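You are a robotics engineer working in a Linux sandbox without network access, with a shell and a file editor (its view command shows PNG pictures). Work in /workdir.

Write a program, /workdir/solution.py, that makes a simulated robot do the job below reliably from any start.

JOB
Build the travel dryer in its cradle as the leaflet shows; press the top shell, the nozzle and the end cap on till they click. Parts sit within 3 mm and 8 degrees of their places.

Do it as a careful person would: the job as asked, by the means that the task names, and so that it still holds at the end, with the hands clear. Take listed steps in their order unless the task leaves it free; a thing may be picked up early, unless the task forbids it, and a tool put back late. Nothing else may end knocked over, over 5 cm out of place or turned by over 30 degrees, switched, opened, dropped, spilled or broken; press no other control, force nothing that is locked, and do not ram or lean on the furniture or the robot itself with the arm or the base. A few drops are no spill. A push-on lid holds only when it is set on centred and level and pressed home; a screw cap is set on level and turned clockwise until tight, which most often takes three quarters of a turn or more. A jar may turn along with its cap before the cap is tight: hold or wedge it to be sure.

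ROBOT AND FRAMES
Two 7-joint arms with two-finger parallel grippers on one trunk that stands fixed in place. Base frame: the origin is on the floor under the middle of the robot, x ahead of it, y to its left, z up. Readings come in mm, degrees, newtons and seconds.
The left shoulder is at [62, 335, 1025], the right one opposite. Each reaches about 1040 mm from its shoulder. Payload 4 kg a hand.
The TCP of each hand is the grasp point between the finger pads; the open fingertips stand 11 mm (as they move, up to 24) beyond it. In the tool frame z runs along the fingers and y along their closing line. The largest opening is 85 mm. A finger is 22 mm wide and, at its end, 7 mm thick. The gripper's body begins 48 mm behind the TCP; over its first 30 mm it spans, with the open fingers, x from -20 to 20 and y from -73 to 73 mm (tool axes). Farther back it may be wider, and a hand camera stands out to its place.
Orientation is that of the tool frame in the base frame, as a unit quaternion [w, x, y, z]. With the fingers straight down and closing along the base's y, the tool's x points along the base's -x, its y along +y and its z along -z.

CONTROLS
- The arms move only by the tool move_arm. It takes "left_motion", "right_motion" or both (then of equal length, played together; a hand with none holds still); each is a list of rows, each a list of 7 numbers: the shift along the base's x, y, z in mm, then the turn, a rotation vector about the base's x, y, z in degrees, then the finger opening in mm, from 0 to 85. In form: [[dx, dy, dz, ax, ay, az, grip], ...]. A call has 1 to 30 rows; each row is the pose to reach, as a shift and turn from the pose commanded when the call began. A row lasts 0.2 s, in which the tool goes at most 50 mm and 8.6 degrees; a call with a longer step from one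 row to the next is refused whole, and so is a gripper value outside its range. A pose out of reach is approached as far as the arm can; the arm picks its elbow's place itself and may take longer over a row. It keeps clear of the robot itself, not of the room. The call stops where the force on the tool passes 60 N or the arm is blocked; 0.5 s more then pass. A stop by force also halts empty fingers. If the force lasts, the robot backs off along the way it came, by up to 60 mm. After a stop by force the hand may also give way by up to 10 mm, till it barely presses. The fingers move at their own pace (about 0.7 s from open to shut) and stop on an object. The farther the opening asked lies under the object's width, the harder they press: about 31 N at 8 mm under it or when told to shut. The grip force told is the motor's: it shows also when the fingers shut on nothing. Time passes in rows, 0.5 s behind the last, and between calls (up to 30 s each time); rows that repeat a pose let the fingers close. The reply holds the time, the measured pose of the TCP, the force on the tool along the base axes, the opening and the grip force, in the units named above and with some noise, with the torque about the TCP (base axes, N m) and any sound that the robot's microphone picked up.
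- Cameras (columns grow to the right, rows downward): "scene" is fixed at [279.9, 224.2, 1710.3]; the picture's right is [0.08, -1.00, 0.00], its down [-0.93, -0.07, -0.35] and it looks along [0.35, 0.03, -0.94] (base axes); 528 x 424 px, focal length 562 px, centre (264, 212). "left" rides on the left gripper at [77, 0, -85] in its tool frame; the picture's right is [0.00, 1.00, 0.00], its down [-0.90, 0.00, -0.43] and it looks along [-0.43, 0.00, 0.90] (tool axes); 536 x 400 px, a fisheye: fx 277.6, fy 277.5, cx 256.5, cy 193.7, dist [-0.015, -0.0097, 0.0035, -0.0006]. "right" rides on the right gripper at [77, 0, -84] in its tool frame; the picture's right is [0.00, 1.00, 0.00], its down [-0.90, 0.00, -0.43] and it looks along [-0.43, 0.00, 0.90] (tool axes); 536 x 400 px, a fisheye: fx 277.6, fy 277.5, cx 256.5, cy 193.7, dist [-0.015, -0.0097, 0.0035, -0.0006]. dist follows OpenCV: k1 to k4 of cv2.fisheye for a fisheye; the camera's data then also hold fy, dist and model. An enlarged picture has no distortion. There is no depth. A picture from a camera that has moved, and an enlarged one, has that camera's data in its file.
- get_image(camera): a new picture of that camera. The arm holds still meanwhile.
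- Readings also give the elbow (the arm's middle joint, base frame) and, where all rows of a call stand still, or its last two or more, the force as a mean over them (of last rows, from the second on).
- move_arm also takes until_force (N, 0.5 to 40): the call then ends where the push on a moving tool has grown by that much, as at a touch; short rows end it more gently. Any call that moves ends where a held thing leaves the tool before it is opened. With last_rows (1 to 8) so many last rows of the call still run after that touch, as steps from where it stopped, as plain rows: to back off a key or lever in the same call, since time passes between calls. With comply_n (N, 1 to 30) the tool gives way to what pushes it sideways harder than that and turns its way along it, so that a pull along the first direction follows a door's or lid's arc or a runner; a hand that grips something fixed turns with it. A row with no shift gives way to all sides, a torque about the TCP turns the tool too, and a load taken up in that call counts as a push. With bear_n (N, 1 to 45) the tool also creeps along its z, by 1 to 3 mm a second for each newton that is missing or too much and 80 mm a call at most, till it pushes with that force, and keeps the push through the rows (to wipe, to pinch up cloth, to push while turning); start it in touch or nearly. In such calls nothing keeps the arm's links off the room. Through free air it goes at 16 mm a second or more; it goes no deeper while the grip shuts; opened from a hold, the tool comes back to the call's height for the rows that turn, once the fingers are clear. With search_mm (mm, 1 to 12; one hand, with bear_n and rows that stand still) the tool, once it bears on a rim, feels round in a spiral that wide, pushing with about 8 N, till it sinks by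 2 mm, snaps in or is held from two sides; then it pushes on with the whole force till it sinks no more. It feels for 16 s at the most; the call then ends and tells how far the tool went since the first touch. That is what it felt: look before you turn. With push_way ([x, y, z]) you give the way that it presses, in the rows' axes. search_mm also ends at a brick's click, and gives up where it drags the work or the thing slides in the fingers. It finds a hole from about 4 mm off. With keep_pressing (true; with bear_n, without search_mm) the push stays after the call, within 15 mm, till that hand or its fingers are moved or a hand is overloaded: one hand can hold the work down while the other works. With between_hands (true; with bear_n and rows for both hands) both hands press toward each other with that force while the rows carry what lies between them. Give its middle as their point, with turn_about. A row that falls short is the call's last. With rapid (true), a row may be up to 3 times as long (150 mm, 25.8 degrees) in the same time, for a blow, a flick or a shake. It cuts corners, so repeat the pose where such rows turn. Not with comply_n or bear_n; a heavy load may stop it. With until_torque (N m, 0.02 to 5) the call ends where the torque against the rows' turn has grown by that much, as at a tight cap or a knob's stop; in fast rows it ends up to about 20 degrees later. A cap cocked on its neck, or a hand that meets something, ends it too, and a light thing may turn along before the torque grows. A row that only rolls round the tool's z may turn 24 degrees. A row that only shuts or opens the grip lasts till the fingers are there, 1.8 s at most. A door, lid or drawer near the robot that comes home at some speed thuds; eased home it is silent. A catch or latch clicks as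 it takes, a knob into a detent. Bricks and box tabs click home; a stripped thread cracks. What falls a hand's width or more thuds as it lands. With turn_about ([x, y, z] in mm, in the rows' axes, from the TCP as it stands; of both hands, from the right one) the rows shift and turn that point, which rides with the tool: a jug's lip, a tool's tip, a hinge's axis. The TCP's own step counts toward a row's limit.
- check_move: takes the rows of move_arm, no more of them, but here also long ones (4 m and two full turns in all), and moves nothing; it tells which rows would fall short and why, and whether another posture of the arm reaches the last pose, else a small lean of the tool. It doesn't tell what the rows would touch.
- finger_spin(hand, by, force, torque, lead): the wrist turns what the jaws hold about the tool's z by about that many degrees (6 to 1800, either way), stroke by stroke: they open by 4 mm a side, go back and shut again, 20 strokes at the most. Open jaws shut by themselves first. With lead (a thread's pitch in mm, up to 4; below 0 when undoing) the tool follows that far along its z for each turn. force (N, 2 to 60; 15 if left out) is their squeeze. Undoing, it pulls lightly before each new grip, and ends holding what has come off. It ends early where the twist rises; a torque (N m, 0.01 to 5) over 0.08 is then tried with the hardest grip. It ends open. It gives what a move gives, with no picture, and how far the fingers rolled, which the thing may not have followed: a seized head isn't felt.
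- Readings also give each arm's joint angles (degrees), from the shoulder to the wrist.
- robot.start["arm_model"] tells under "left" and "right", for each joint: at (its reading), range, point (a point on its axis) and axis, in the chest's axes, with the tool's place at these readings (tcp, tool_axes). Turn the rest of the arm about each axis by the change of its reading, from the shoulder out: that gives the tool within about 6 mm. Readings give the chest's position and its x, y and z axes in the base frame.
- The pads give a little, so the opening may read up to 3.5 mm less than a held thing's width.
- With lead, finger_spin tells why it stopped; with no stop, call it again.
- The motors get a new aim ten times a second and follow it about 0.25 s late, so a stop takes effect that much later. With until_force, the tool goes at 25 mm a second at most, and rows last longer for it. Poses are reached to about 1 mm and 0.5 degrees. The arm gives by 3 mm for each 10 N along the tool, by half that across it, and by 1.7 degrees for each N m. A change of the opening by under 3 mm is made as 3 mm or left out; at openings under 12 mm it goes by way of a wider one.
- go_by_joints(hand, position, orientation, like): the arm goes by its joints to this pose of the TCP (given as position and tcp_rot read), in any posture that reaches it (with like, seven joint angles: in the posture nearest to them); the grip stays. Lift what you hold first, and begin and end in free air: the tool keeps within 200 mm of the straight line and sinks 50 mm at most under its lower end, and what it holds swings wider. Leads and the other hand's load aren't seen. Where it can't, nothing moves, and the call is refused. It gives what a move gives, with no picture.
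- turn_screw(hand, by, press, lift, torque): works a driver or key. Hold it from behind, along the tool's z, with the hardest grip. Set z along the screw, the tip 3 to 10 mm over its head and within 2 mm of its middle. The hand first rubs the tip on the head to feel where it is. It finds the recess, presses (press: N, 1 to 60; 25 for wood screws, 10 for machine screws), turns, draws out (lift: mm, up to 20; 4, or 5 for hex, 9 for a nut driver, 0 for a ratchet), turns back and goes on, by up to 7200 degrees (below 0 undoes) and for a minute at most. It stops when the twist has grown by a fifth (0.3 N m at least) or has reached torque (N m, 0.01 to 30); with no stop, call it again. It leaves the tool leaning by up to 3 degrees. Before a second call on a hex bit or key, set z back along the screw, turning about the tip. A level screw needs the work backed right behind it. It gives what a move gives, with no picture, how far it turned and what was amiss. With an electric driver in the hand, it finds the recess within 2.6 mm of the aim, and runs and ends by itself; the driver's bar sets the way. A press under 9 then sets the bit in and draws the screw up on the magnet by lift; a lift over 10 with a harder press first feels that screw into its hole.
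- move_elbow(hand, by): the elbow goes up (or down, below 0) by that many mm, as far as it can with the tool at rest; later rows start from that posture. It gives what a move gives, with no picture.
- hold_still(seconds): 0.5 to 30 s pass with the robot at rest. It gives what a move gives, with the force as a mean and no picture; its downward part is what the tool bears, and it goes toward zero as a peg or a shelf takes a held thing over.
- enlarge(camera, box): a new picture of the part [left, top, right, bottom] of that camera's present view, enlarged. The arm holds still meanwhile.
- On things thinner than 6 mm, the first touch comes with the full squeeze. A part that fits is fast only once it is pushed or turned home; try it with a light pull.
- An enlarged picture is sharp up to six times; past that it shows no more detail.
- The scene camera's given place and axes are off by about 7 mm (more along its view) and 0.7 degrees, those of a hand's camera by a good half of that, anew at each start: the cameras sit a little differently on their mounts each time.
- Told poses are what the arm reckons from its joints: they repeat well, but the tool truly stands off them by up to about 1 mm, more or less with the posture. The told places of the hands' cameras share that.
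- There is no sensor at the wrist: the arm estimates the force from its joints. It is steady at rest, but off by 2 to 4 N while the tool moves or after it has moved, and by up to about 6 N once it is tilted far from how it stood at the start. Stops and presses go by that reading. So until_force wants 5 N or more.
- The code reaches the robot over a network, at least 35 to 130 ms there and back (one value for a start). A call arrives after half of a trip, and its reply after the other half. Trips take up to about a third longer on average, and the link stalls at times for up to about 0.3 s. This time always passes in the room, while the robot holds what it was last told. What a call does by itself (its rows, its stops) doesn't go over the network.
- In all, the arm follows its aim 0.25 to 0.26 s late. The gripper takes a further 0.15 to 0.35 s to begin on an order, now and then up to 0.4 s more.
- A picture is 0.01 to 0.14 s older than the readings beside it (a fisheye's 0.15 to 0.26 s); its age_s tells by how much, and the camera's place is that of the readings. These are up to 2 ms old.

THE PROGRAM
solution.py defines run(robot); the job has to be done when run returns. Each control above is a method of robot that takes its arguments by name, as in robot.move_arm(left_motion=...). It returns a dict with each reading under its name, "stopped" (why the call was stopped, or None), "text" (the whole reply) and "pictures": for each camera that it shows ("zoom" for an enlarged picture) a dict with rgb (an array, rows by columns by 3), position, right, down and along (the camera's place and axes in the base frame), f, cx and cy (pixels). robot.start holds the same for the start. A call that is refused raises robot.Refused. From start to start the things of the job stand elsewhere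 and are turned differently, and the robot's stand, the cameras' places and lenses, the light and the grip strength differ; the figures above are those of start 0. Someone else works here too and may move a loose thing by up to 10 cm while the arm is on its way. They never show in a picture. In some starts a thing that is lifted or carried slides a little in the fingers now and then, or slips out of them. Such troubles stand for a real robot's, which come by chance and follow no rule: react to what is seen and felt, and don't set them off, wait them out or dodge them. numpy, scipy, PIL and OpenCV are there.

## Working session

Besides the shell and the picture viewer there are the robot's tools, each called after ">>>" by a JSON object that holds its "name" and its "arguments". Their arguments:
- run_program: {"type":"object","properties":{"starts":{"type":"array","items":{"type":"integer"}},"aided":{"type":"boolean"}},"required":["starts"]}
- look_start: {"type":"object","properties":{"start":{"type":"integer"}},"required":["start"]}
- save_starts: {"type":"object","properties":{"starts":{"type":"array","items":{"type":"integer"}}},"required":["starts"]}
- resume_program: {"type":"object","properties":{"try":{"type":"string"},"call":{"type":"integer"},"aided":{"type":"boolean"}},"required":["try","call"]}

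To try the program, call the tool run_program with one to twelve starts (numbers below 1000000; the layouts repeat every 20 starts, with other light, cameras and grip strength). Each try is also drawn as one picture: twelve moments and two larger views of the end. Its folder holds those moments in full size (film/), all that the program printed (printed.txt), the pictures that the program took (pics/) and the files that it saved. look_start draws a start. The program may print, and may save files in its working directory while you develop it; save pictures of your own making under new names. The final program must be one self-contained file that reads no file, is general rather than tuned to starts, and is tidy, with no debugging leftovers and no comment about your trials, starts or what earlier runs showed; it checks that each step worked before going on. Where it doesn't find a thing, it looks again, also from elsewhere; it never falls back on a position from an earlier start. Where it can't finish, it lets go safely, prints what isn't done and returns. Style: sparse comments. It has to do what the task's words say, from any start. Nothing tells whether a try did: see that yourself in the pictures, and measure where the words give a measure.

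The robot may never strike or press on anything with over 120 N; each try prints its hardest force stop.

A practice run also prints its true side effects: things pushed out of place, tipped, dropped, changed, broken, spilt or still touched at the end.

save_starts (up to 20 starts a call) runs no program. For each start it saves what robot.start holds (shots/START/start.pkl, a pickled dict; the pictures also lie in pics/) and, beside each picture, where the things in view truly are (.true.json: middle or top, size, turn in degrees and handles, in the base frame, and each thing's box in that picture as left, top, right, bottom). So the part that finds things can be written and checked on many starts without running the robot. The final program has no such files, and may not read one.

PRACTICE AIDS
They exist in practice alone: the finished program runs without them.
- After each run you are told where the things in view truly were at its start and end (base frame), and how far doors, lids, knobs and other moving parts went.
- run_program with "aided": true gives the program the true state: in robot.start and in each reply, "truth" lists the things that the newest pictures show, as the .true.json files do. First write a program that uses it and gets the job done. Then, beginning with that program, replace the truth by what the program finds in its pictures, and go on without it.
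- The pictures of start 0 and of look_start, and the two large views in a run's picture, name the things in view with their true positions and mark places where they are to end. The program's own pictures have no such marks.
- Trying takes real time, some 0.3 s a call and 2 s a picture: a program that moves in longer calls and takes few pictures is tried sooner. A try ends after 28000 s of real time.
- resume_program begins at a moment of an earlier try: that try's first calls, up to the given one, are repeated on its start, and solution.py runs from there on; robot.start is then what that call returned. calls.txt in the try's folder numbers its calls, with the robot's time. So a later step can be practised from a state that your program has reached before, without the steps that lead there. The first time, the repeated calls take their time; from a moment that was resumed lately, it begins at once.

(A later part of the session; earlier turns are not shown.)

View /workdir/v/sc0.png

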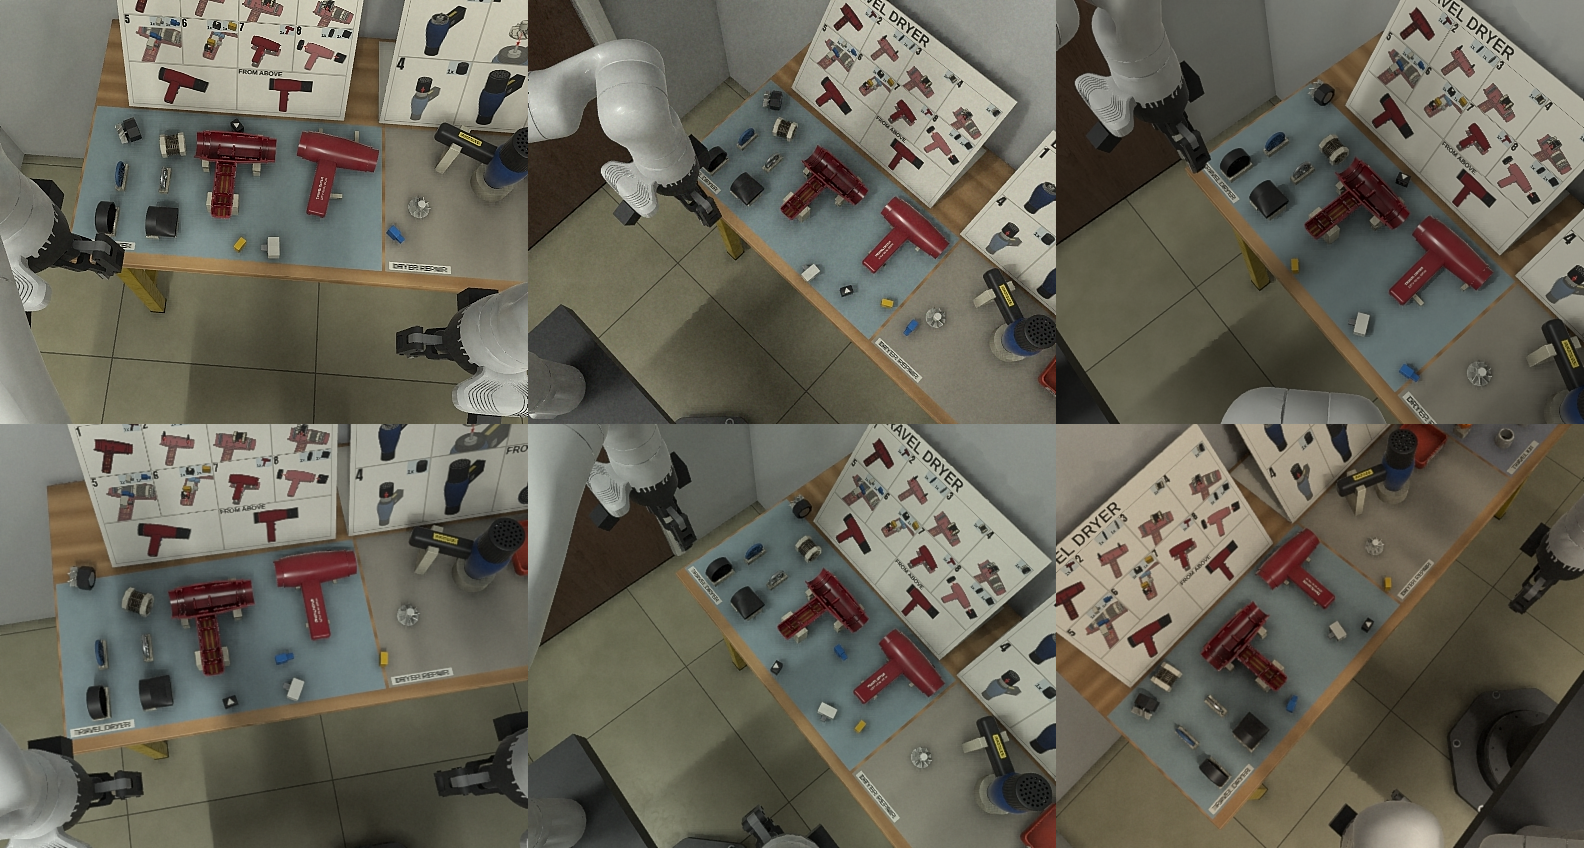

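View /workdir/v/sc6.png

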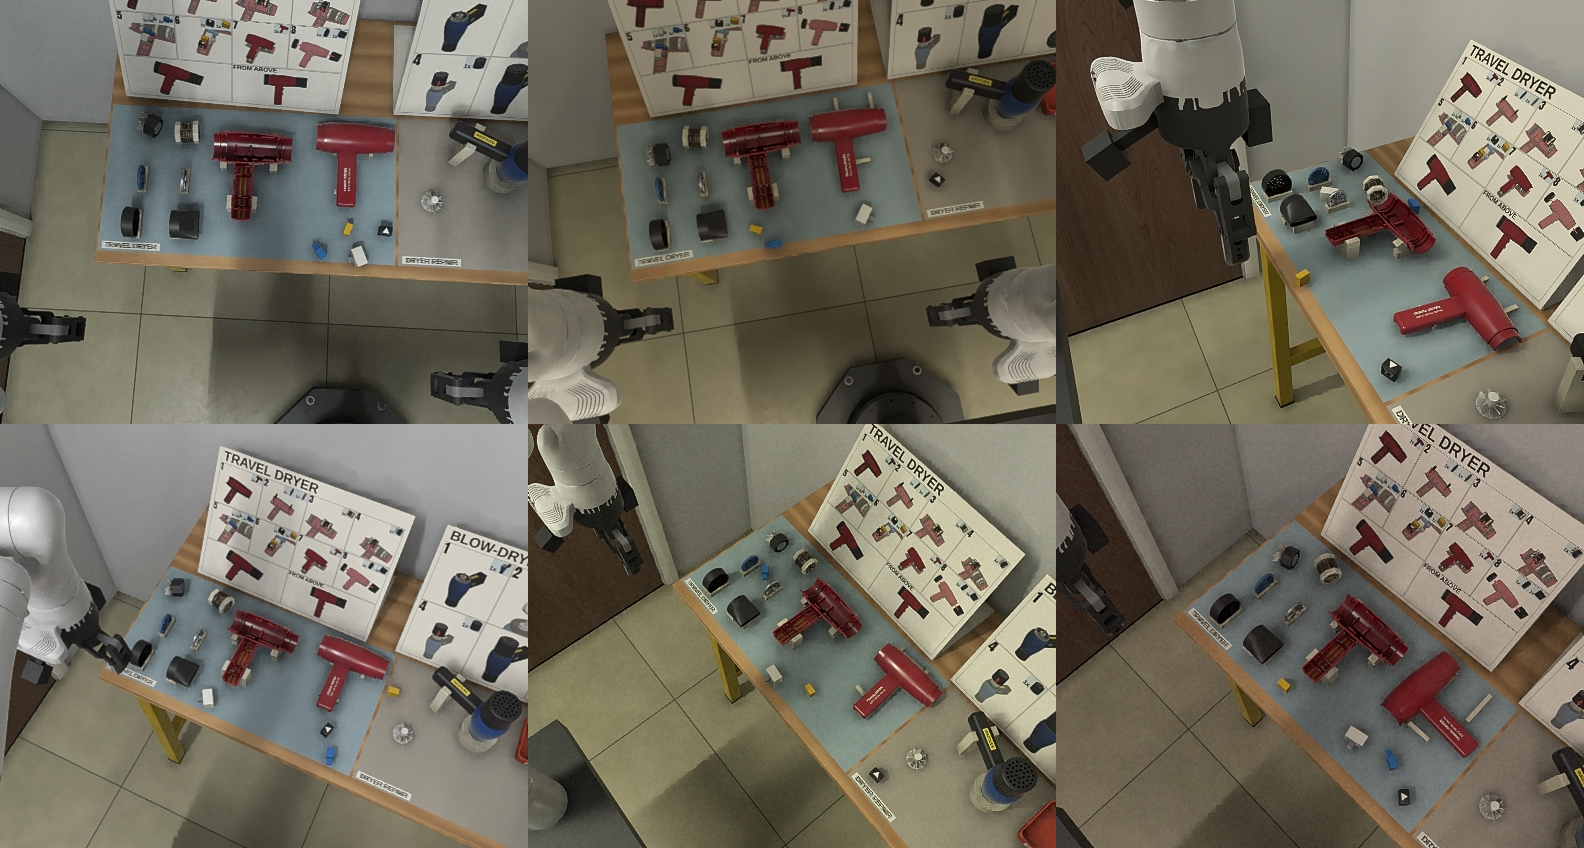

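View /workdir/v/sc12.png

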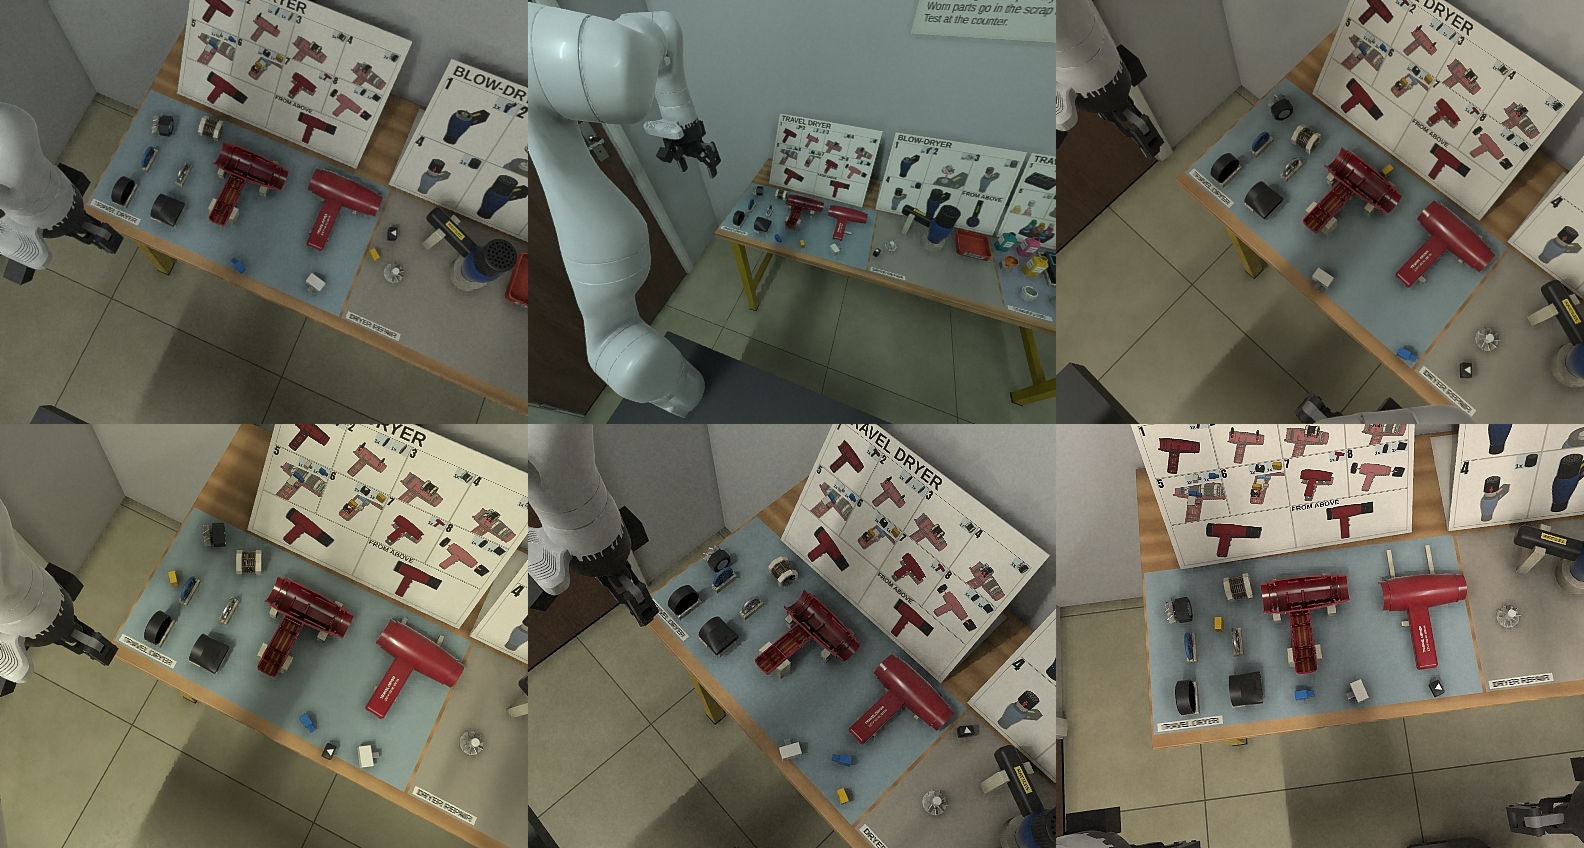

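```bash
cd /workdir; python3 - <<'E'
import json,pickle
import numpy as np
T={}
for i in range(20):
    th={}
    for c in ['scene','left','right']:
        for t in json.load(open(f'/workdir/shots/{i}/pics/000_{c}.true.json'))['things']: th[t['name']]=t
    T[i]=th
print([T[i]['mouth grille']['centre'][1] for i in range(20)])
for n in ['bottom shell','top shell','heater','fan motor','mouth grille','intake screen','slim nozzle','end cap','cold shot button','switch block','capacitor','cord inlet']:
    print(n)
    o=[]
    for i in range(20):
        if n in T[i]:
            t=T[i][n]; dy=T[i]['mouth grille']['centre'][1]-420
            o.append(f"{i}:({t['centre'][0]:.0f},{t['centre'][1]-dy:.0f},{t['yaw']:.0f})")
    print('   ',' '.join(o))
E
```

```text
[420.0, 370.0, 370.0, 420.0, 470.0, 520.0, 420.0, 370.0, 370.0, 420.0, 420.0, 420.0, 420.0, 370.0, 420.0, 370.0, 420.0, 420.0, 470.0, 420.0]
bottom shell
    2:(690,293,-90) 3:(690,293,-90) 4:(690,293,-90) 8:(690,293,-90) 14:(690,293,-90) 15:(690,293,-90) 16:(690,293,-90) 18:(690,293,-90)
top shell
    0:(713,110,-100) 1:(730,98,-90) 2:(731,119,-86) 3:(730,98,-90) 4:(730,98,-90) 5:(734,95,-92) 6:(730,98,-90) 7:(703,123,-92) 8:(706,88,-97) 9:(730,98,-90) 10:(723,79,-86) 11:(733,107,-4) 12:(730,98,-90) 13:(711,120,-89) 14:(730,102,-94) 15:(715,93,-96) 16:(730,98,-90) 17:(677,88,-89) 18:(723,89,-87) 19:(706,79,85)
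heater
    0:(750,412,-168) 1:(756,453,-159) 2:(757,415,176) 3:(765,425,152) 4:(781,432,179) 5:(794,442,-171) 6:(776,420,-174) 7:(775,419,169) 8:(764,415,162) 9:(787,416,163) 10:(784,428,177) 11:(791,440,154) 12:(796,409,-176) 13:(780,406,-177) 14:(747,439,-173) 15:(777,428,-153) 16:(776,432,169) 17:(776,407,-174) 18:(789,415,-162) 19:(763,409,-174)
fan motor
    0:(773,499,-85) 1:(790,525,-79) 2:(825,532,-107) 3:(830,521,-130) 4:(836,528,-118) 5:(784,510,-96) 6:(789,495,-135) 7:(752,495,-117) 8:(776,537,-103) 9:(775,529,-91) 10:(770,512,-116) 11:(754,515,-95) 12:(760,506,-97) 13:(772,511,-101) 14:(767,526,-134) 15:(794,508,-81) 16:(702,542,-114) 17:(748,513,-109) 18:(760,525,-89) 19:(761,521,-140)
mouth grille
    0:(682,420,0) 1:(682,420,0) 2:(682,420,0) 3:(682,420,0) 4:(682,420,0) 5:(682,420,0) 6:(682,420,0) 7:(682,420,0) 8:(682,420,0) 9:(682,420,0) 10:(682,420,0) 11:(682,420,0) 12:(682,420,0) 13:(682,420,0) 14:(682,420,0) 15:(682,420,0) 16:(682,420,0) 17:(682,420,0) 18:(682,420,0) 19:(682,420,0)
intake screen
    0:(682,500,0) 1:(682,500,0) 2:(682,500,0) 3:(682,500,0) 4:(682,500,0) 5:(682,500,0) 6:(682,500,0) 7:(682,500,0) 8:(682,500,0) 9:(682,500,0) 10:(682,500,0) 11:(682,500,0) 12:(682,500,0) 13:(682,500,0) 14:(682,500,0) 15:(682,500,0) 16:(682,500,0) 17:(682,500,0) 18:(682,500,0) 19:(682,500,0)
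slim nozzle
    0:(596,410,90) 1:(596,410,90) 2:(596,410,90) 3:(596,410,90) 4:(596,410,90) 5:(596,410,90) 6:(596,410,90) 7:(596,410,90) 8:(596,410,90) 9:(596,410,90) 10:(596,410,90) 11:(596,410,90) 12:(596,410,90) 13:(596,410,90) 14:(596,410,90) 15:(596,410,90) 16:(596,410,90) 17:(596,410,90) 18:(596,410,90) 19:(596,410,90)
end cap
    0:(595,511,180) 1:(595,511,180) 2:(595,511,180) 3:(595,511,180) 4:(595,511,180) 5:(595,511,180) 6:(595,511,180) 7:(595,511,180) 8:(595,511,180) 9:(595,511,180) 10:(595,511,180) 11:(595,511,180) 12:(595,511,180) 13:(595,511,180) 14:(595,511,180) 15:(595,511,180) 16:(595,511,180) 17:(595,511,180) 18:(595,511,180) 19:(595,511,180)
cold shot button
    0:(608,-9,-133) 1:(615,-30,-176) 2:(579,21,-77) 3:(623,182,-84) 4:(683,205,-94) 5:(573,318,-72) 6:(562,160,40) 7:(543,304,90) 8:(811,350,79) 9:(560,63,-164) 10:(698,464,-133) 11:(608,114,62) 12:(554,236,66) 13:(564,336,-124) 14:(553,35,-74) 15:(569,207,-120) 16:(604,101,122) 17:(577,315,-89) 18:(806,338,-115) 19:(576,327,91)
switch block
    0:(567,216,95) 1:(559,195,84) 2:(570,137,125) 3:(568,179,60) 4:(577,128,-156) 5:(604,154,74) 6:(552,91,113) 7:(567,121,-127) 8:(687,458,50) 9:(566,343,122) 10:(554,259,174) 11:(589,179,-169) 12:(578,84,167) 13:(588,127,-46) 14:(554,231,-173) 15:(568,92,-56) 16:(554,174,63) 17:(569,230,105) 18:(599,-36,-150) 19:(580,52,84)
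capacitor
    0:(568,270,-33) 1:(620,36,-62) 2:(554,284,53) 3:(593,11,-13) 4:(613,66,12) 5:(590,0,131) 6:(604,107,-20) 7:(577,331,67) 8:(540,268,-166) 9:(743,-5,-83) 10:(596,185,82) 11:(572,332,-86) 12:(684,-3,-129) 13:(569,246,32) 14:(801,278,-8) 15:(690,536,-138) 16:(563,57,-112) 17:(717,448,174) 18:(559,258,88) 19:(558,-28,180)
cord inlet
    0:(803,296,40) 1:(583,111,150) 2:(818,285,-66) 3:(561,288,100) 4:(559,264,19) 5:(565,97,96) 6:(605,37,83) 7:(614,-28,40) 8:(575,49,-68) 9:(608,88,162) 10:(584,-27,93) 11:(577,58,46) 12:(739,-22,-161) 13:(618,-9,-25) 14:(600,-56,-142) 15:(544,155,-178) 16:(795,-10,140) 17:(558,94,-162) 18:(567,183,-95) 19:(584,100,126)
```

```bash
cd /workdir; cat > solution.py <<'E'
import numpy as np, cv2, pickle
from scipy.spatial.transform import Rotation as Rot

def run(robot):
    print(dir(robot))
    for i,b in enumerate([[110,0,200,72],[180,0,270,72],[260,0,350,72],[125,55,240,125],[230,55,345,125],[190,120,290,225],[95,110,200,195],[85,185,190,250],[225,220,295,270],[290,120,390,225]]):
        r=robot.enlarge(camera='scene',box=b)
        print({k:(v if k!='rgb' else v.shape) for k,v in r['pictures']['zoom'].items()})
    print(r['text'])
    print(r.keys())
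E
```

```text
(no output)
```

>>> {"name": "run_program", "arguments": {"starts": [0], "aided": true}}

```text
start 0: the program ran to its end; ended at 2 s after 10 calls; force stops 0; side effects: none; picture: runs/002_start0/film.png
truly, at the start (base frame, mm): heater middle [750.0, 412.0, 760.0], turned -168.0 degrees; fan motor middle [773.0, 499.0, 760.0], turned -85.0 degrees; mouth grille middle [682.0, 420.0, 761.0], turned 0.0 degrees; intake screen middle [682.0, 500.0, 764.0], turned 0.0 degrees; cold shot button middle [608.0, -9.0, 750.0], turned -133.0 degrees; switch block middle [567.0, 216.0, 750.0], turned 95.0 degrees; capacitor middle [568.0, 270.0, 750.0], turned -33.0 degrees; cord inlet middle [803.0, 296.0, 750.0], turned 40.0 degrees; top shell middle [713.0, 110.0, 763.0], turned -100.0 degrees; slim nozzle middle [596.0, 410.0, 766.0], turned 90.0 degrees; end cap middle [595.0, 511.0, 769.0], turned 180.0 degrees; new fan middle [668.0, -53.0, 752.0], turned -90.0 degrees; filter cap middle [728.0, -188.0, 884.0], turned -25.0 degrees; blow-dryer body middle [749.0, -142.0, 813.0], turned -25.0 degrees
truly, at the end (base frame, mm): heater middle [750.0, 412.0, 760.0], turned -168.0 degrees; fan motor middle [773.0, 499.0, 760.0], turned -85.0 degrees; mouth grille middle [682.0, 420.0, 761.0], turned 0.0 degrees; intake screen middle [682.0, 500.0, 764.0], turned 0.0 degrees; cold shot button middle [608.0, -9.0, 750.0], turned -133.0 degrees; switch block middle [567.0, 216.0, 750.0], turned 95.0 degrees; capacitor middle [568.0, 270.0, 750.0], turned -33.0 degrees; cord inlet middle [803.0, 296.0, 750.0], turned 40.0 degrees; top shell middle [713.0, 110.0, 763.0], turned -100.0 degrees; slim nozzle middle [596.0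, 410.0, 766.0], turned 90.0 degrees; end cap middle [595.0, 511.0, 769.0], turned 180.0 degrees; new fan middle [668.0, -53.0, 752.0], turned -90.0 degrees; filter cap middle [728.0, -188.0, 884.0], turned -25.0 degrees; blow-dryer body middle [749.0, -142.0, 813.0], turned -25.0 degrees
 'age_s': 0.109, 'rgb': (424, 528, 3)}
{'position': array([ 279.9,  224.2, 1710.3]), 'right': array([ 0.0791, -0.9969,  0.    ]), 'down': array([-0.9345, -0.0741, -0.3482]), 'along': array([ 0.3471,  0.0275, -0.9374]), 'f': 3297.2, 'cx': 492.8, 'cy': 1243.7, 'age_s': 0.069, 'rgb': (424, 528, 3)}
{'position': array([ 279.9,  224.2, 1710.3]), 'right': array([ 0.0791, -0.9969,  0.    ]), 'down': array([-0.9345, -0.0741, -0.3482]), 'along': array([ 0.3471,  0.0275, -0.9374]), 'f': 3297.2, 'cx': 23.5, 'cy': 1243.7, 'age_s': 0.086, 'rgb': (424, 528, 3)}
{'position': array([ 279.9,  224.2, 1710.3]), 'right': array([ 0.0791, -0.9969,  0.    ]), 'down': array([-0.9345, -0.0741, -0.3482]), 'along': array([ 0.3471,  0.0275, -0.9374]), 'f': 2580.5, 'cx': 638.2, 'cy': 772.1, 'age_s': 0.103, 'rgb': (424, 528, 3)}
{'position': array([ 279.9,  224.2, 1710.3]), 'right': array([ 0.0791, -0.9969,  0.    ]), 'down': array([-0.9345, -0.0741, -0.3482]), 'along': array([ 0.3471,  0.0275, -0.9374]), 'f': 2580.5, 'cx': 156.1, 'cy': 772.1, 'age_s': 0.119, 'rgb': (424, 528, 3)}
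{'position': array([ 279.9,  224.2, 1710.3]), 'right': array([ 0.0791, -0.9969,  0.    ]), 'down': array([-0.9345, -0.0741, -0.3482]), 'along': array([ 0.3471,  0.0275, -0.9374]), 'f': 2269.5, 'cx': 360.9, 'cy': 371.5, 'age_s': 0.116, 'rgb': (424, 528, 3)}
{'position': array([ 279.9,  224.2, 1710.3]), 'right': array([ 0.0791, -0.9969,  0.    ]), 'down': array([-0.9345, -0.0741, -0.3482]), 'along': array([ 0.3471,  0.0275, -0.9374]), 'f': 2803.5, 'cx': 845.1, 'cy': 508.8, 'age_s': 0.076, 'rgb': (424, 528, 3)}
{'position': array([ 279.9,  224.2, 1710.3]), 'right': array([ 0.0791, -0.9969,  0.    ]), 'down': array([-0.9345, -0.0741, -0.3482]), 'along': array([ 0.3471,  0.0275, -0.9374]), 'f': 2826.2, 'cx': 900.1, 'cy': 184.3, 'age_s': 0.093, 'rgb': (424, 528, 3)}
{'position': array([ 279.9,  224.2, 1710.3]), 'right': array([ 0.0791, -0.9969,  0.    ]), 'down': array([-0.9345, -0.0741, -0.3482]), 'along': array([ 0.3471,  0.0275, -0.9374]), 'f': 4239.3, 'cx': 294.2, 'cy': -36.9, 'age_s': 0.119, 'rgb': (424, 528, 3)}
{'position': array([ 279.9,  224.2, 1710.3]), 'right': array([ 0.0791, -0.9969,  0.    ]), 'down': array([-0.9345, -0.0741, -0.3482]), 'along': array([ 0.3471,  0.0275, -0.9374]), 'f': 2269.5, 'cx': -42.9, 'cy': 371.5, 'age_s': 0.059, 'rgb': (424, 528, 3)}
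4.04 times; it has an f, cx and cy of its own
dict_keys(['stopped', 'text', '4.04 times; it has an f, cx and cy of its own', 'truth', 'pictures'])
```

```bash
cd /workdir; ls runs/002_start0 runs/002_start0/*/; head -c 1500 runs/002_start0/printed.txt; cat runs/002_start0/calls.txt; cat > mont.py <<'E'
import sys,cv2,numpy as np
def mont(files,out,cols=3,scale=1.0,label=True):
    ims=[]
    for f in files:
        im=cv2.imread(f) if isinstance(f,str) else f
        if scale!=1: im=cv2.resize(im,None,fx=scale,fy=scale,interpolation=cv2.INTER_CUBIC if scale>1 else cv2.INTER_AREA)
        if label and isinstance(f,str): cv2.putText(im,f.split('/')[-1][:-4],(4,14),0,0.45,(0,255,255),1)
        ims.append(im)
    h=max(i.shape[0] for i in ims); w=max(i.shape[1] for i in ims)
    rows=(len(ims)+cols-1)//cols
    M=np.zeros((rows*h,cols*w,3),np.uint8)
    for k,i in enumerate(ims): M[k//cols*h:k//cols*h+i.shape[0],k%cols*w:k%cols*w+i.shape[1]]=i
    cv2.imwrite(out,M)
if __name__=='__main__':
    mont(sys.argv[4:],sys.argv[1],int(sys.argv[2]),float(sys.argv[3]))
E
python3 mont.py v/a.png 3 1 $(ls runs/002_start0/pics/*zoom*.png | head -9)
```

```text
runs/002_start0:
calls.txt
film
film.png
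pics
printed.txt
solution.py

runs/002_start0/film/:
00_0s.png
01_0s.png
02_0s.png
03_0s.png
04_0s.png
05_0s.png
06_2s.png
07_2s.png
08_2s.png
09_2s.png
10_2s.png
11_2s.png

runs/002_start0/pics/:
000_left.json
000_left.png
000_right.json
000_right.png
000_scene.json
000_scene.png
001_zoom.json
001_zoom.png
002_zoom.json
002_zoom.png
003_zoom.json
003_zoom.png
004_zoom.json
004_zoom.png
005_zoom.json
005_zoom.png
006_zoom.json
006_zoom.png
007_zoom.json
007_zoom.png
008_zoom.json
008_zoom.png
009_zoom.json
009_zoom.png
010_zoom.json
010_zoom.png
['Refused', '__class__', '__delattr__', '__dict__', '__dir__', '__doc__', '__eq__', '__firstlineno__', '__format__', '__ge__', '__getattr__', '__getattribute__', '__getstate__', '__gt__', '__hash__', '__init__', '__init_subclass__', '__le__', '__lt__', '__module__', '__ne__', '__new__', '__reduce__', '__reduce_ex__', '__repr__', '__setattr__', '__sizeof__', '__static_attributes__', '__str__', '__subclasshook__', '__weakref__', '_answer', '_n', 'start']
{'position': array([ 279.9,  224.2, 1710.3]), 'right': array([ 0.0791, -0.9969,  0.    ]), 'down': array([-0.9345, -0.0741, -0.3482]), 'along': array([ 0.3471,  0.0275, -0.9374]), 'f': 3297.2, 'cx': 903.5, 'cy': 1243.7, 'age_s': 0.109, 'rgb': (424, 528, 3)}
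{'position': array([ 279.9,  224.2, 1710.3]), 'right': array([ 0.0791, -0.9969,  0.    ]), 'down': array([-0.9345, -0.0741, -0.3482]), 'along': array([ 0.3471,  0.0275, -0.9374]), 'f': 3297.2, 'cx': 492.8, 'cy': 1243.7, 'age_s': 0.069, 'rgb': (424, 528, 3)}
{'position': array([ 279.9,  224.2, 1710.3]), 'right': array([ 0.0791, -0.9969,  0.    ]), 'down': array([-0.9345, -0.0741, -0.3482]), 'along': array([ 0.3471,  0.0275, -0.9374]), 'f': 3297.2, 'cx': 23.5, 'cy': 1243.7, 'age_s': 0.086, 'rgb': (424, 528, 3)}
{'position': array([ 279.9,  224.2, 1710.3]), 'right': array([ 0.0791, -0.9969,  0.    ]), 'down': array([-0.9345, -0.0741, -0.3482]), 'along': array([ 0.3471,  0.0275, -0.9374]), 'f': 2580.5, 'cx': 638.2, 'cy': 772.1, 'age_s': 0.103, 'rgb': (424, 528, 3)}
{'position': 1 0.1 s enlarge
2 0.2 s enlarge
3 0.4 s enlarge
4 0.6 s enlarge
5 0.7 s enlarge
6 0.8 s enlarge
7 1.0 s enlarge
8 1.1 s enlarge
9 1.3 s enlarge
10 1.4 s enlarge
```

View /workdir/v/a.png

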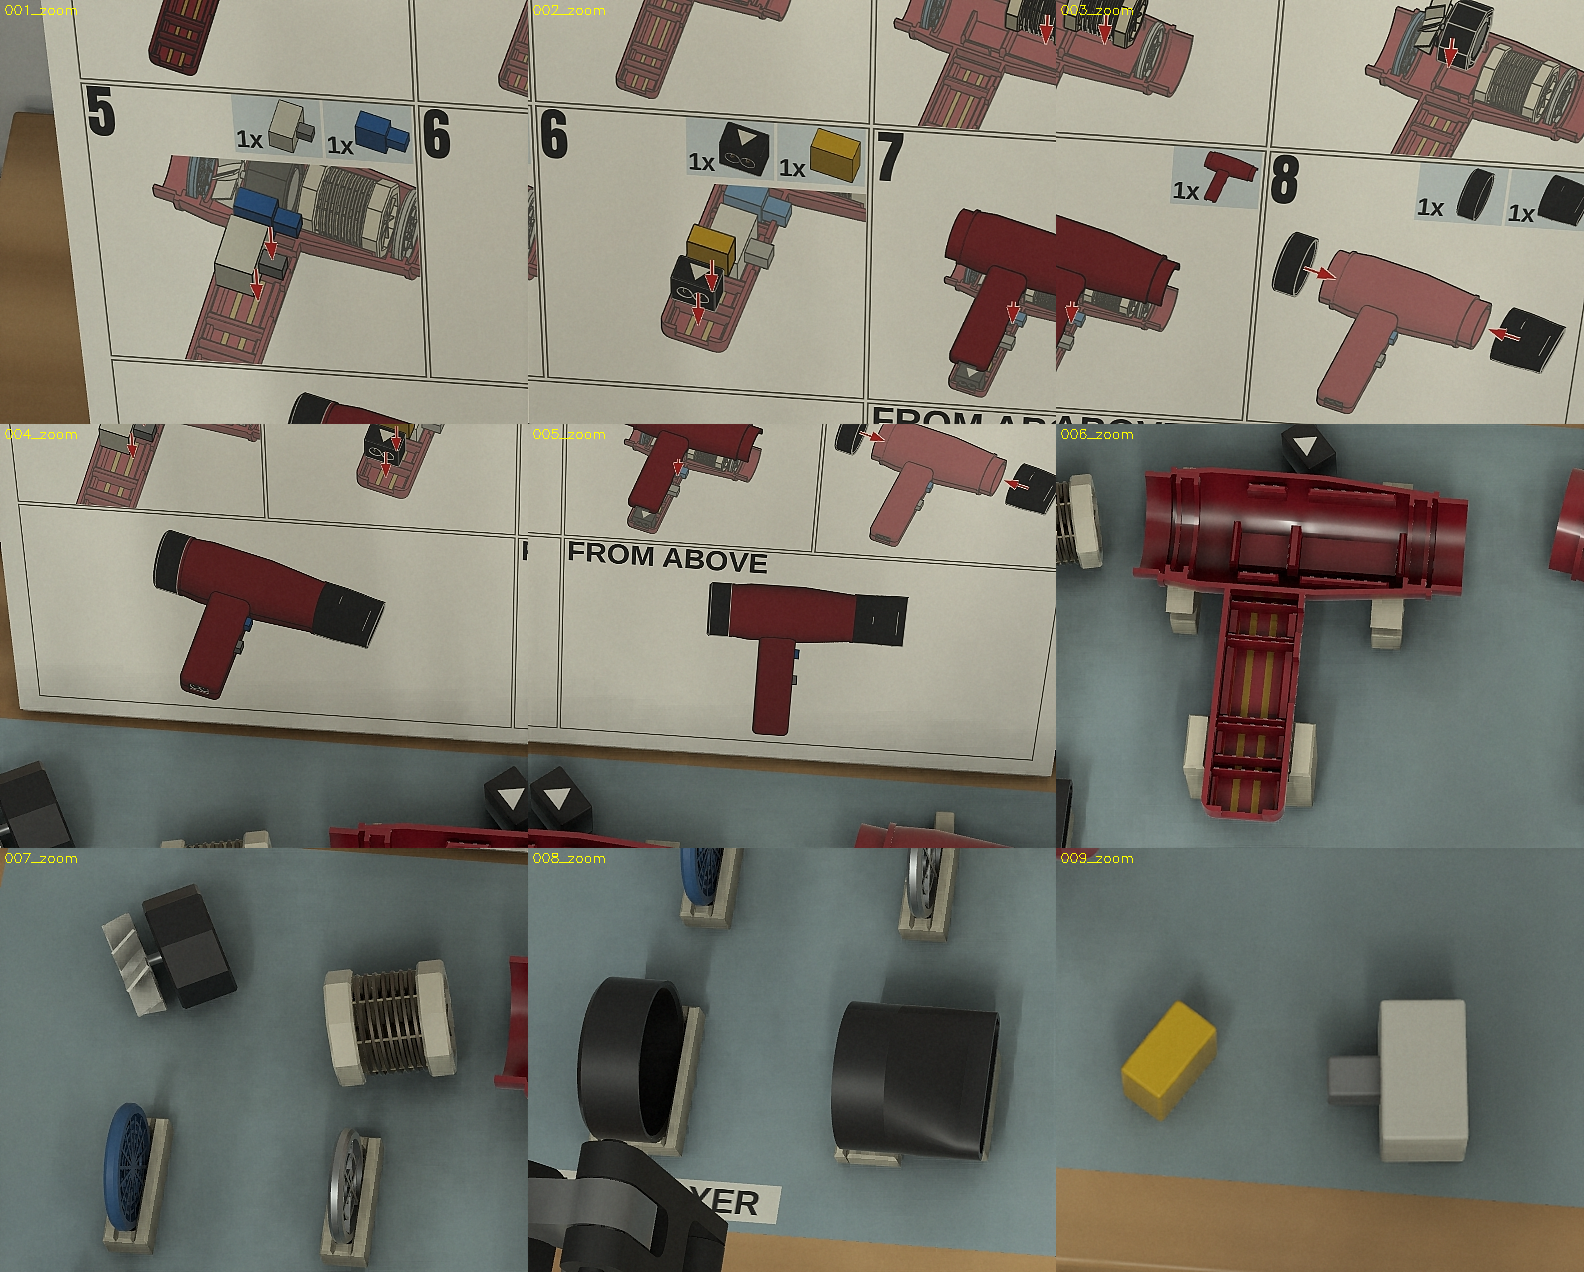

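```bash
cd /workdir; cat > solution.py <<'E'
import numpy as np, cv2, pickle
from scipy.spatial.transform import Rotation as Rot

def run(robot):
    for i,(u,v) in enumerate([(248,70),(300,95),(350,120),(402,145),(228,105),(272,125)]):
        r=robot.enlarge(camera='scene',box=[u-40,v-32,u+40,v+32])
E
python3 -c "
import cv2
im=cv2.imread('shots/9/pics/000_scene.png');cv2.imwrite('v/a.png',cv2.resize(im,None,fx=2,fy=2))"
```

```text
(no output)
```

View /workdir/runs/002_start0/film.png

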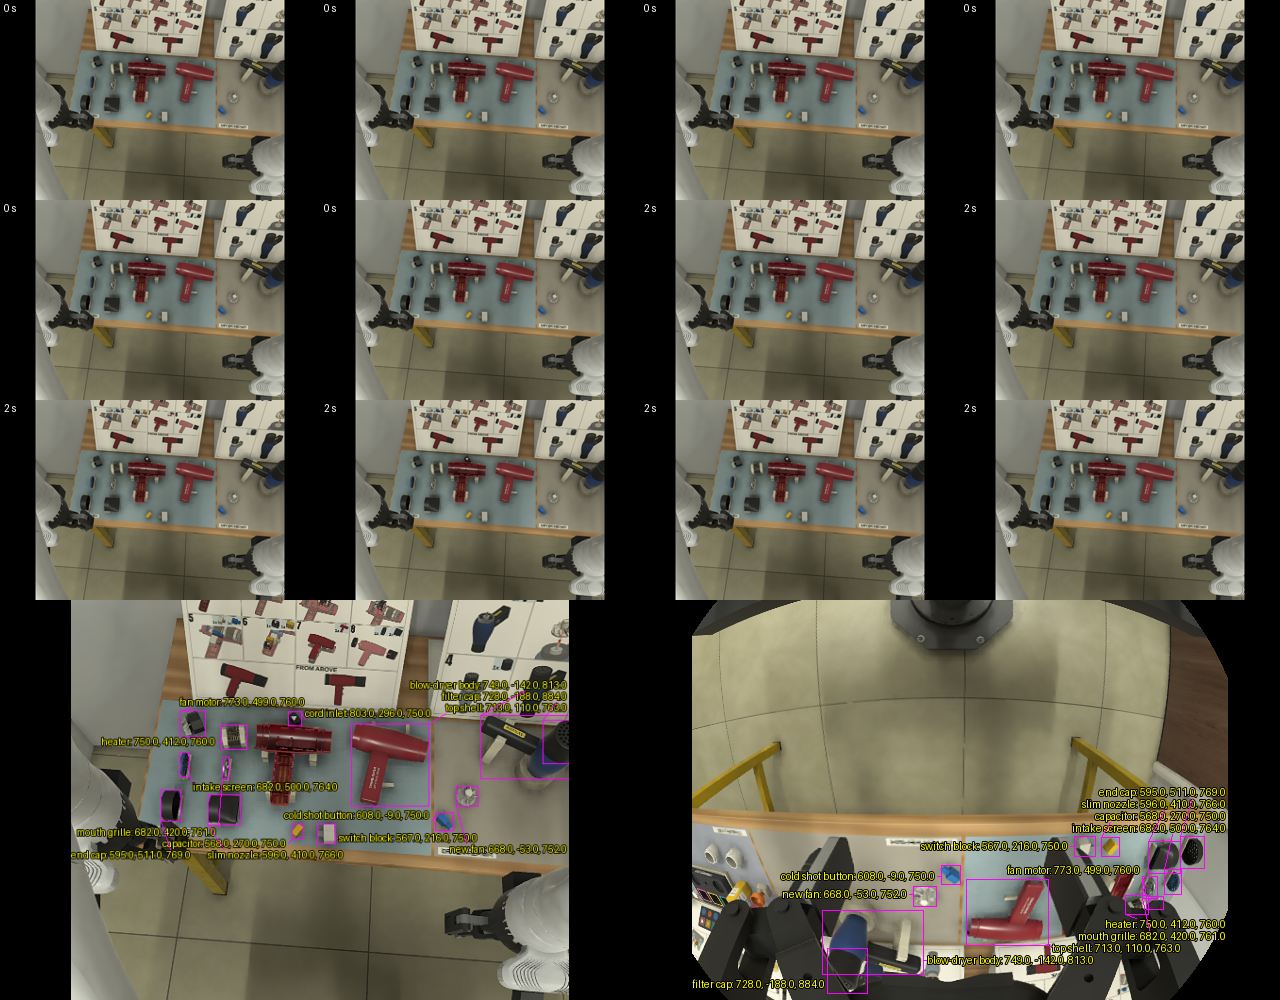

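View /workdir/v/a.png

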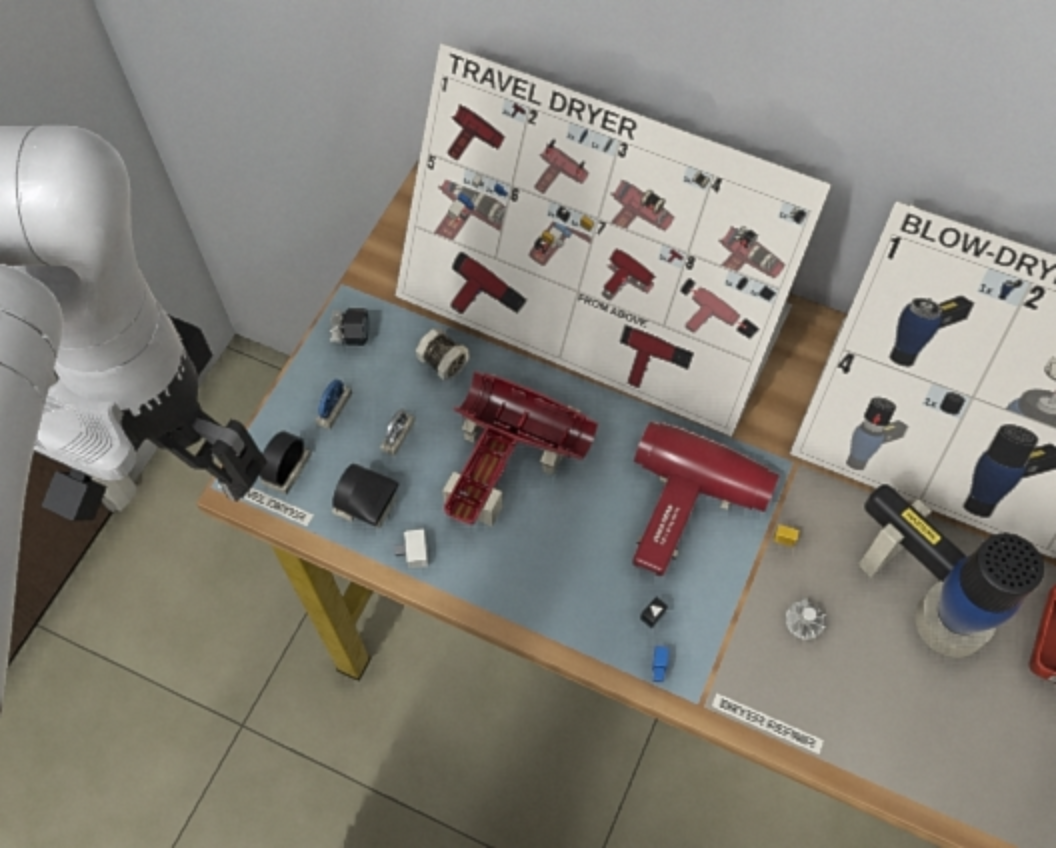

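```bash
cd /workdir; cat > solution.py <<'E'
def run(robot):
    for i,(u,v) in enumerate([(238,62),(283,78),(327,98),(378,120),(234,100),(277,118)]):
        r=robot.enlarge(camera='scene',box=[u-31,v-25,u+31,v+25])
E
```

```text
(no output)
```

>>> {"name": "run_program", "arguments": {"starts": [9], "aided": true}}

```text
start 9: the program ran to its end; ended at 0 s after 6 calls; force stops 0; side effects: none; picture: runs/003_start9/film.png
truly, at the start (base frame, mm): heater middle [787.0, 416.0, 760.0], turned 163.0 degrees; fan motor middle [775.0, 529.0, 760.0], turned -91.0 degrees; mouth grille middle [682.0, 420.0, 761.0], turned 0.0 degrees; intake screen middle [682.0, 500.0, 764.0], turned 0.0 degrees; cold shot button middle [560.0, 63.0, 750.0], turned -164.0 degrees; switch block middle [566.0, 343.0, 750.0], turned 122.0 degrees; capacitor middle [743.0, -5.0, 750.0], turned -83.0 degrees; cord inlet middle [608.0, 88.0, 750.0], turned 162.0 degrees; top shell middle [730.0, 98.0, 763.0], turned -90.0 degrees; slim nozzle middle [596.0, 410.0, 766.0], turned 90.0 degrees; end cap middle [595.0, 511.0, 769.0], turned 180.0 degrees; square lotion bottle middle [708.0, -483.0, 779.0], turned -82.0 degrees; little funnel middle [703.0, -416.0, 762.0], turned -90.0 degrees; kit caddy middle [738.0, -621.0, 754.0], turned -90.0 degrees; square spray bottle middle [788.0, -483.0, 779.0], turned -82.0 degrees; square shampoo bottle middle [788.0, -416.0, 779.0], turned -82.0 degrees
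truly, at the end (base frame, mm): heater middle [787.0, 416.0, 760.0], turned 163.0 degrees; fan motor middle [775.0, 529.0, 760.0], turned -91.0 degrees; mouth grille middle [682.0, 420.0, 761.0], turned 0.0 degrees; intake screen middle [682.0, 500.0, 764.0], turned 0.0 degrees; cold shot button middle [560.0, 63.0, 750.0], turned -164.0 degrees; switch block middle [566.0, 343.0, 750.0], turned 122.0 degrees; capacitor middle [743.0, -5.0, 750.0], turned -83.0 degrees; cord inlet middle [608.0, 88.0, 750.0], turned 162.0 degrees; top shell middle [730.0, 98.0, 763.0], turned -90.0 degrees; slim nozzle middle [596.0, 410.0, 766.0], turned 90.0 degrees; end cap middle [595.0, 511.0, 769.0], turned 180.0 degrees; square lotion bottle middle [708.0, -483.0, 779.0], turned -82.0 degrees; little funnel middle [703.0, -416.0, 762.0], turned -90.0 degrees; kit caddy middle [738.0, -621.0, 754.0], turned -90.0 degrees; square spray bottle middle [788.0, -483.0, 779.0], turned -82.0 degrees; square shampoo bottle middle [788.0, -416.0, 779.0], turned -82.0 degrees
```

```bash
cd /workdir; python3 mont.py v/a.png 3 1 $(ls runs/003_start9/pics/*zoom*.png | head -9)
```

```text
(no output)
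```

View /workdir/v/a.png

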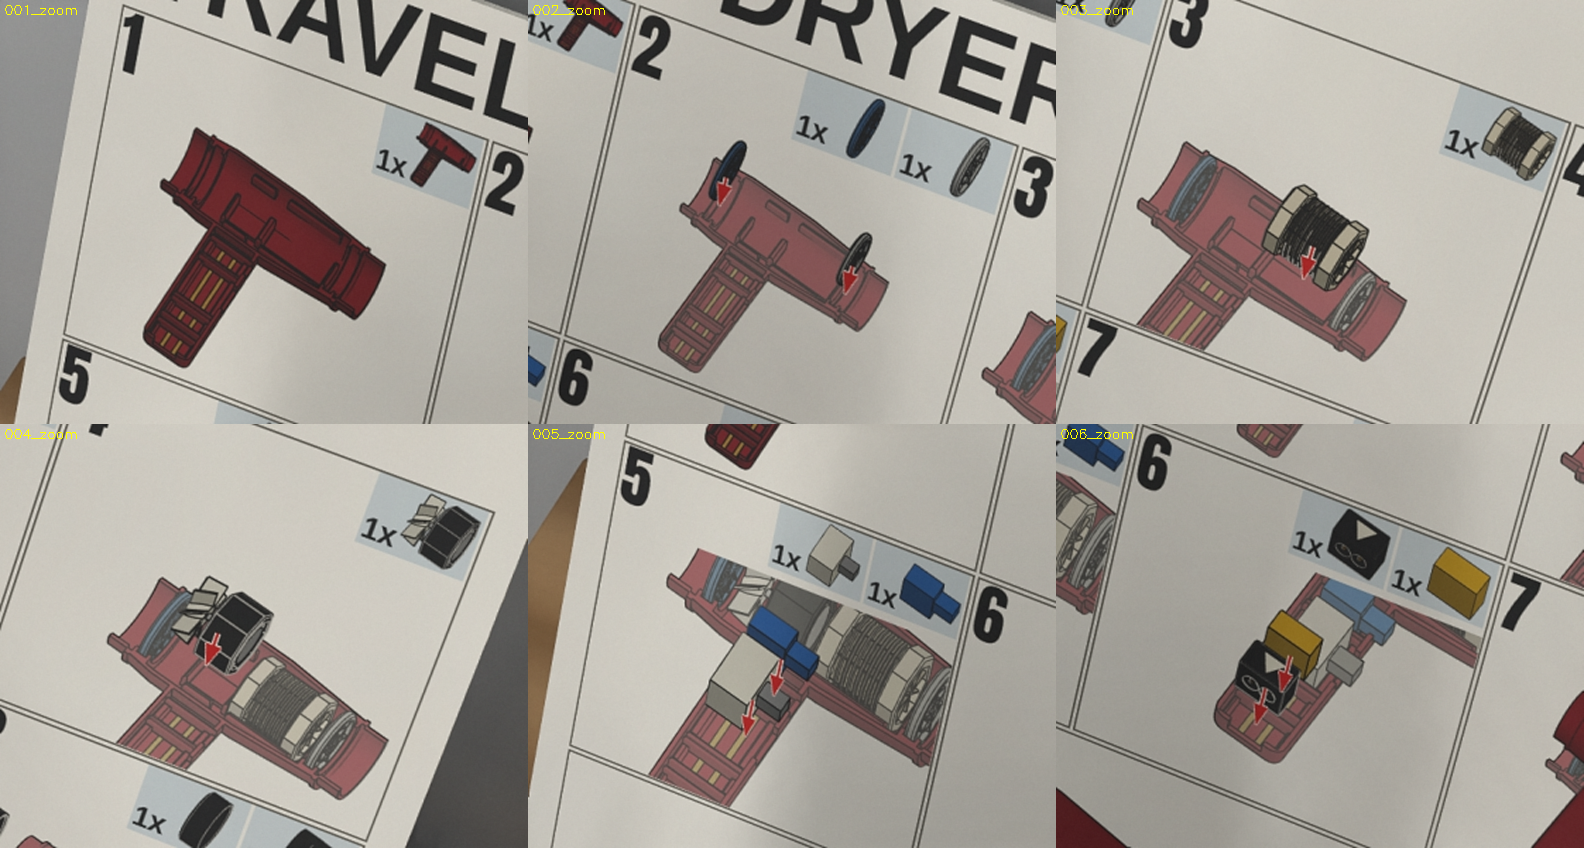

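```bash
cd /workdir; cat > explib.py <<'E'
import numpy as np, cv2, pickle, time
from scipy.spatial.transform import Rotation as Rot
R0=np.diag([-1.,1,-1])
def Rz(a): return Rot.from_euler('z',a,degrees=True).as_matrix()
def Ry(a): return Rot.from_euler('y',a,degrees=True).as_matrix()
def Rx(a): return Rot.from_euler('x',a,degrees=True).as_matrix()
def q2R(q): return Rot.from_quat([q[1],q[2],q[3],q[0]]).as_matrix()
class Arm:
    def __init__(s,robot,side):
        s.r=robot; s.side=side; s.last=robot.start
        s.p=np.array(s.last[side+'_position']); s.R=q2R(s.last[side+'_tcp_rot']); s.g=min(85,s.last[side+'_grip_width']); s.log=[]
    def meas(s): return np.array(s.last[s.side+'_position']), q2R(s.last[s.side+'_tcp_rot'])
    def go(s,p=None,R=None,g=None,step=40,hold=0,show=False,**kw):
        p=s.p if p is None else np.array(p,float); R=s.R if R is None else R; g=s.g if g is None else g
        d=p-s.p; w=Rot.from_matrix(R@s.R.T).as_rotvec(degrees=True)
        n=max(1,int(np.ceil(max(np.linalg.norm(d)/step,np.linalg.norm(w)/8))))
        if n+hold>30:
            s.go(s.p+d/2,Rot.from_rotvec(w/2,degrees=True).as_matrix()@s.R,g,step,**kw)
            return s.go(p,R,g,step,hold,show,**kw)
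        rows=[[*(d*k/n),*(w*k/n),g] for k in list(range(1,n+1))+[n]*hold]
        t=time.time()
        s.last=s.r.move_arm(**{s.side+'_motion':[[float(x) for x in r] for r in rows]},**kw)
        s.p,s.R,s.g=p,R,g
        L=s.last
        mp,mR=s.meas()
        print(s.side,'go',p.round(1),'at',mp,'dR',Rot.from_matrix(mR@R.T).as_rotvec(degrees=True).round(2),'F',L[s.side+'_wrist_force'],'w',L[s.side+'_grip_width'],L[s.side+'_gripper_force'],'stop',L['stopped'],list(L['pictures']),'t',L['clock'],round(time.time()-t,1))
        if show: print(L['text'])
        if L['stopped']: s.p,s.R=mp,mR
        return L
    def pic(s,name,box=None,cam=None):
        cam=cam or s.side
        r=s.r.get_image(camera=cam) if box is None else s.r.enlarge(camera=cam,box=[int(b) for b in box])
        P=dict(r['pictures'][cam if box is None else 'zoom']); P['tool']=s.meas(); P['truth']=r.get('truth'); P['joints']=s.last[s.side+'_joint angles']; P['w']=s.last[s.side+'_grip_width']
        pickle.dump(P,open(name+'.pkl','wb')); cv2.imwrite(name+'.png',P['rgb'][...,::-1])
        return P
def proj(P,X):
    X=np.asarray(X,float); d=X-P['position']
    c=np.stack([d@P['right'],d@P['down'],d@P['along']],-1)
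    if P.get('model')=='fisheye':
        r=np.hypot(c[...,0],c[...,1]); th=np.arctan2(r,c[...,2]); k=P['dist']
        td=th*(1+k[0]*th**2+k[1]*th**4+k[2]*th**6+k[3]*th**8); s=td/np.maximum(r,1e-9)
        return np.stack([P['f']*c[...,0]*s+P['cx'],P['fy']*c[...,1]*s+P['cy']],-1)
    return np.stack([P['f']*c[...,0]/c[...,2]+P['cx'],P['f']*c[...,1]/c[...,2]+P['cy']],-1)
E
cat explib.py > solution.py; cat >> solution.py <<'E'

def run(robot):
    a=Arm(robot,'left')
    a.go([690,293,1000],R0,show=True)
    P=a.pic('a0')
    a.go([690,293,880],R0,hold=2,show=True)
    P=a.pic('a1')
    print({k:v for k,v in P.items() if k!='rgb'})
    for n,X,h in [('all',[690,293,770],130),('barrel',[745,293,770],110),('rear',[745,335,770],55),('mid',[745,293,770],55),('front',[745,245,770],55),('h1',[690,305,770],55),('h2',[630,305,770],60)]:
        u,v=proj(P,X)
        Z=a.pic('z_'+n,[u-h,v-h*.746,u+h,v+h*.746])
        print({k:v for k,v in Z.items() if k not in('rgb','truth')})
    a.go([690,293,1000],R0)
    for g in [85,60,40,20,0]:
        a.go(g=g)
        a.pic(f'g{g}')
E
```

```text
(no output)
```

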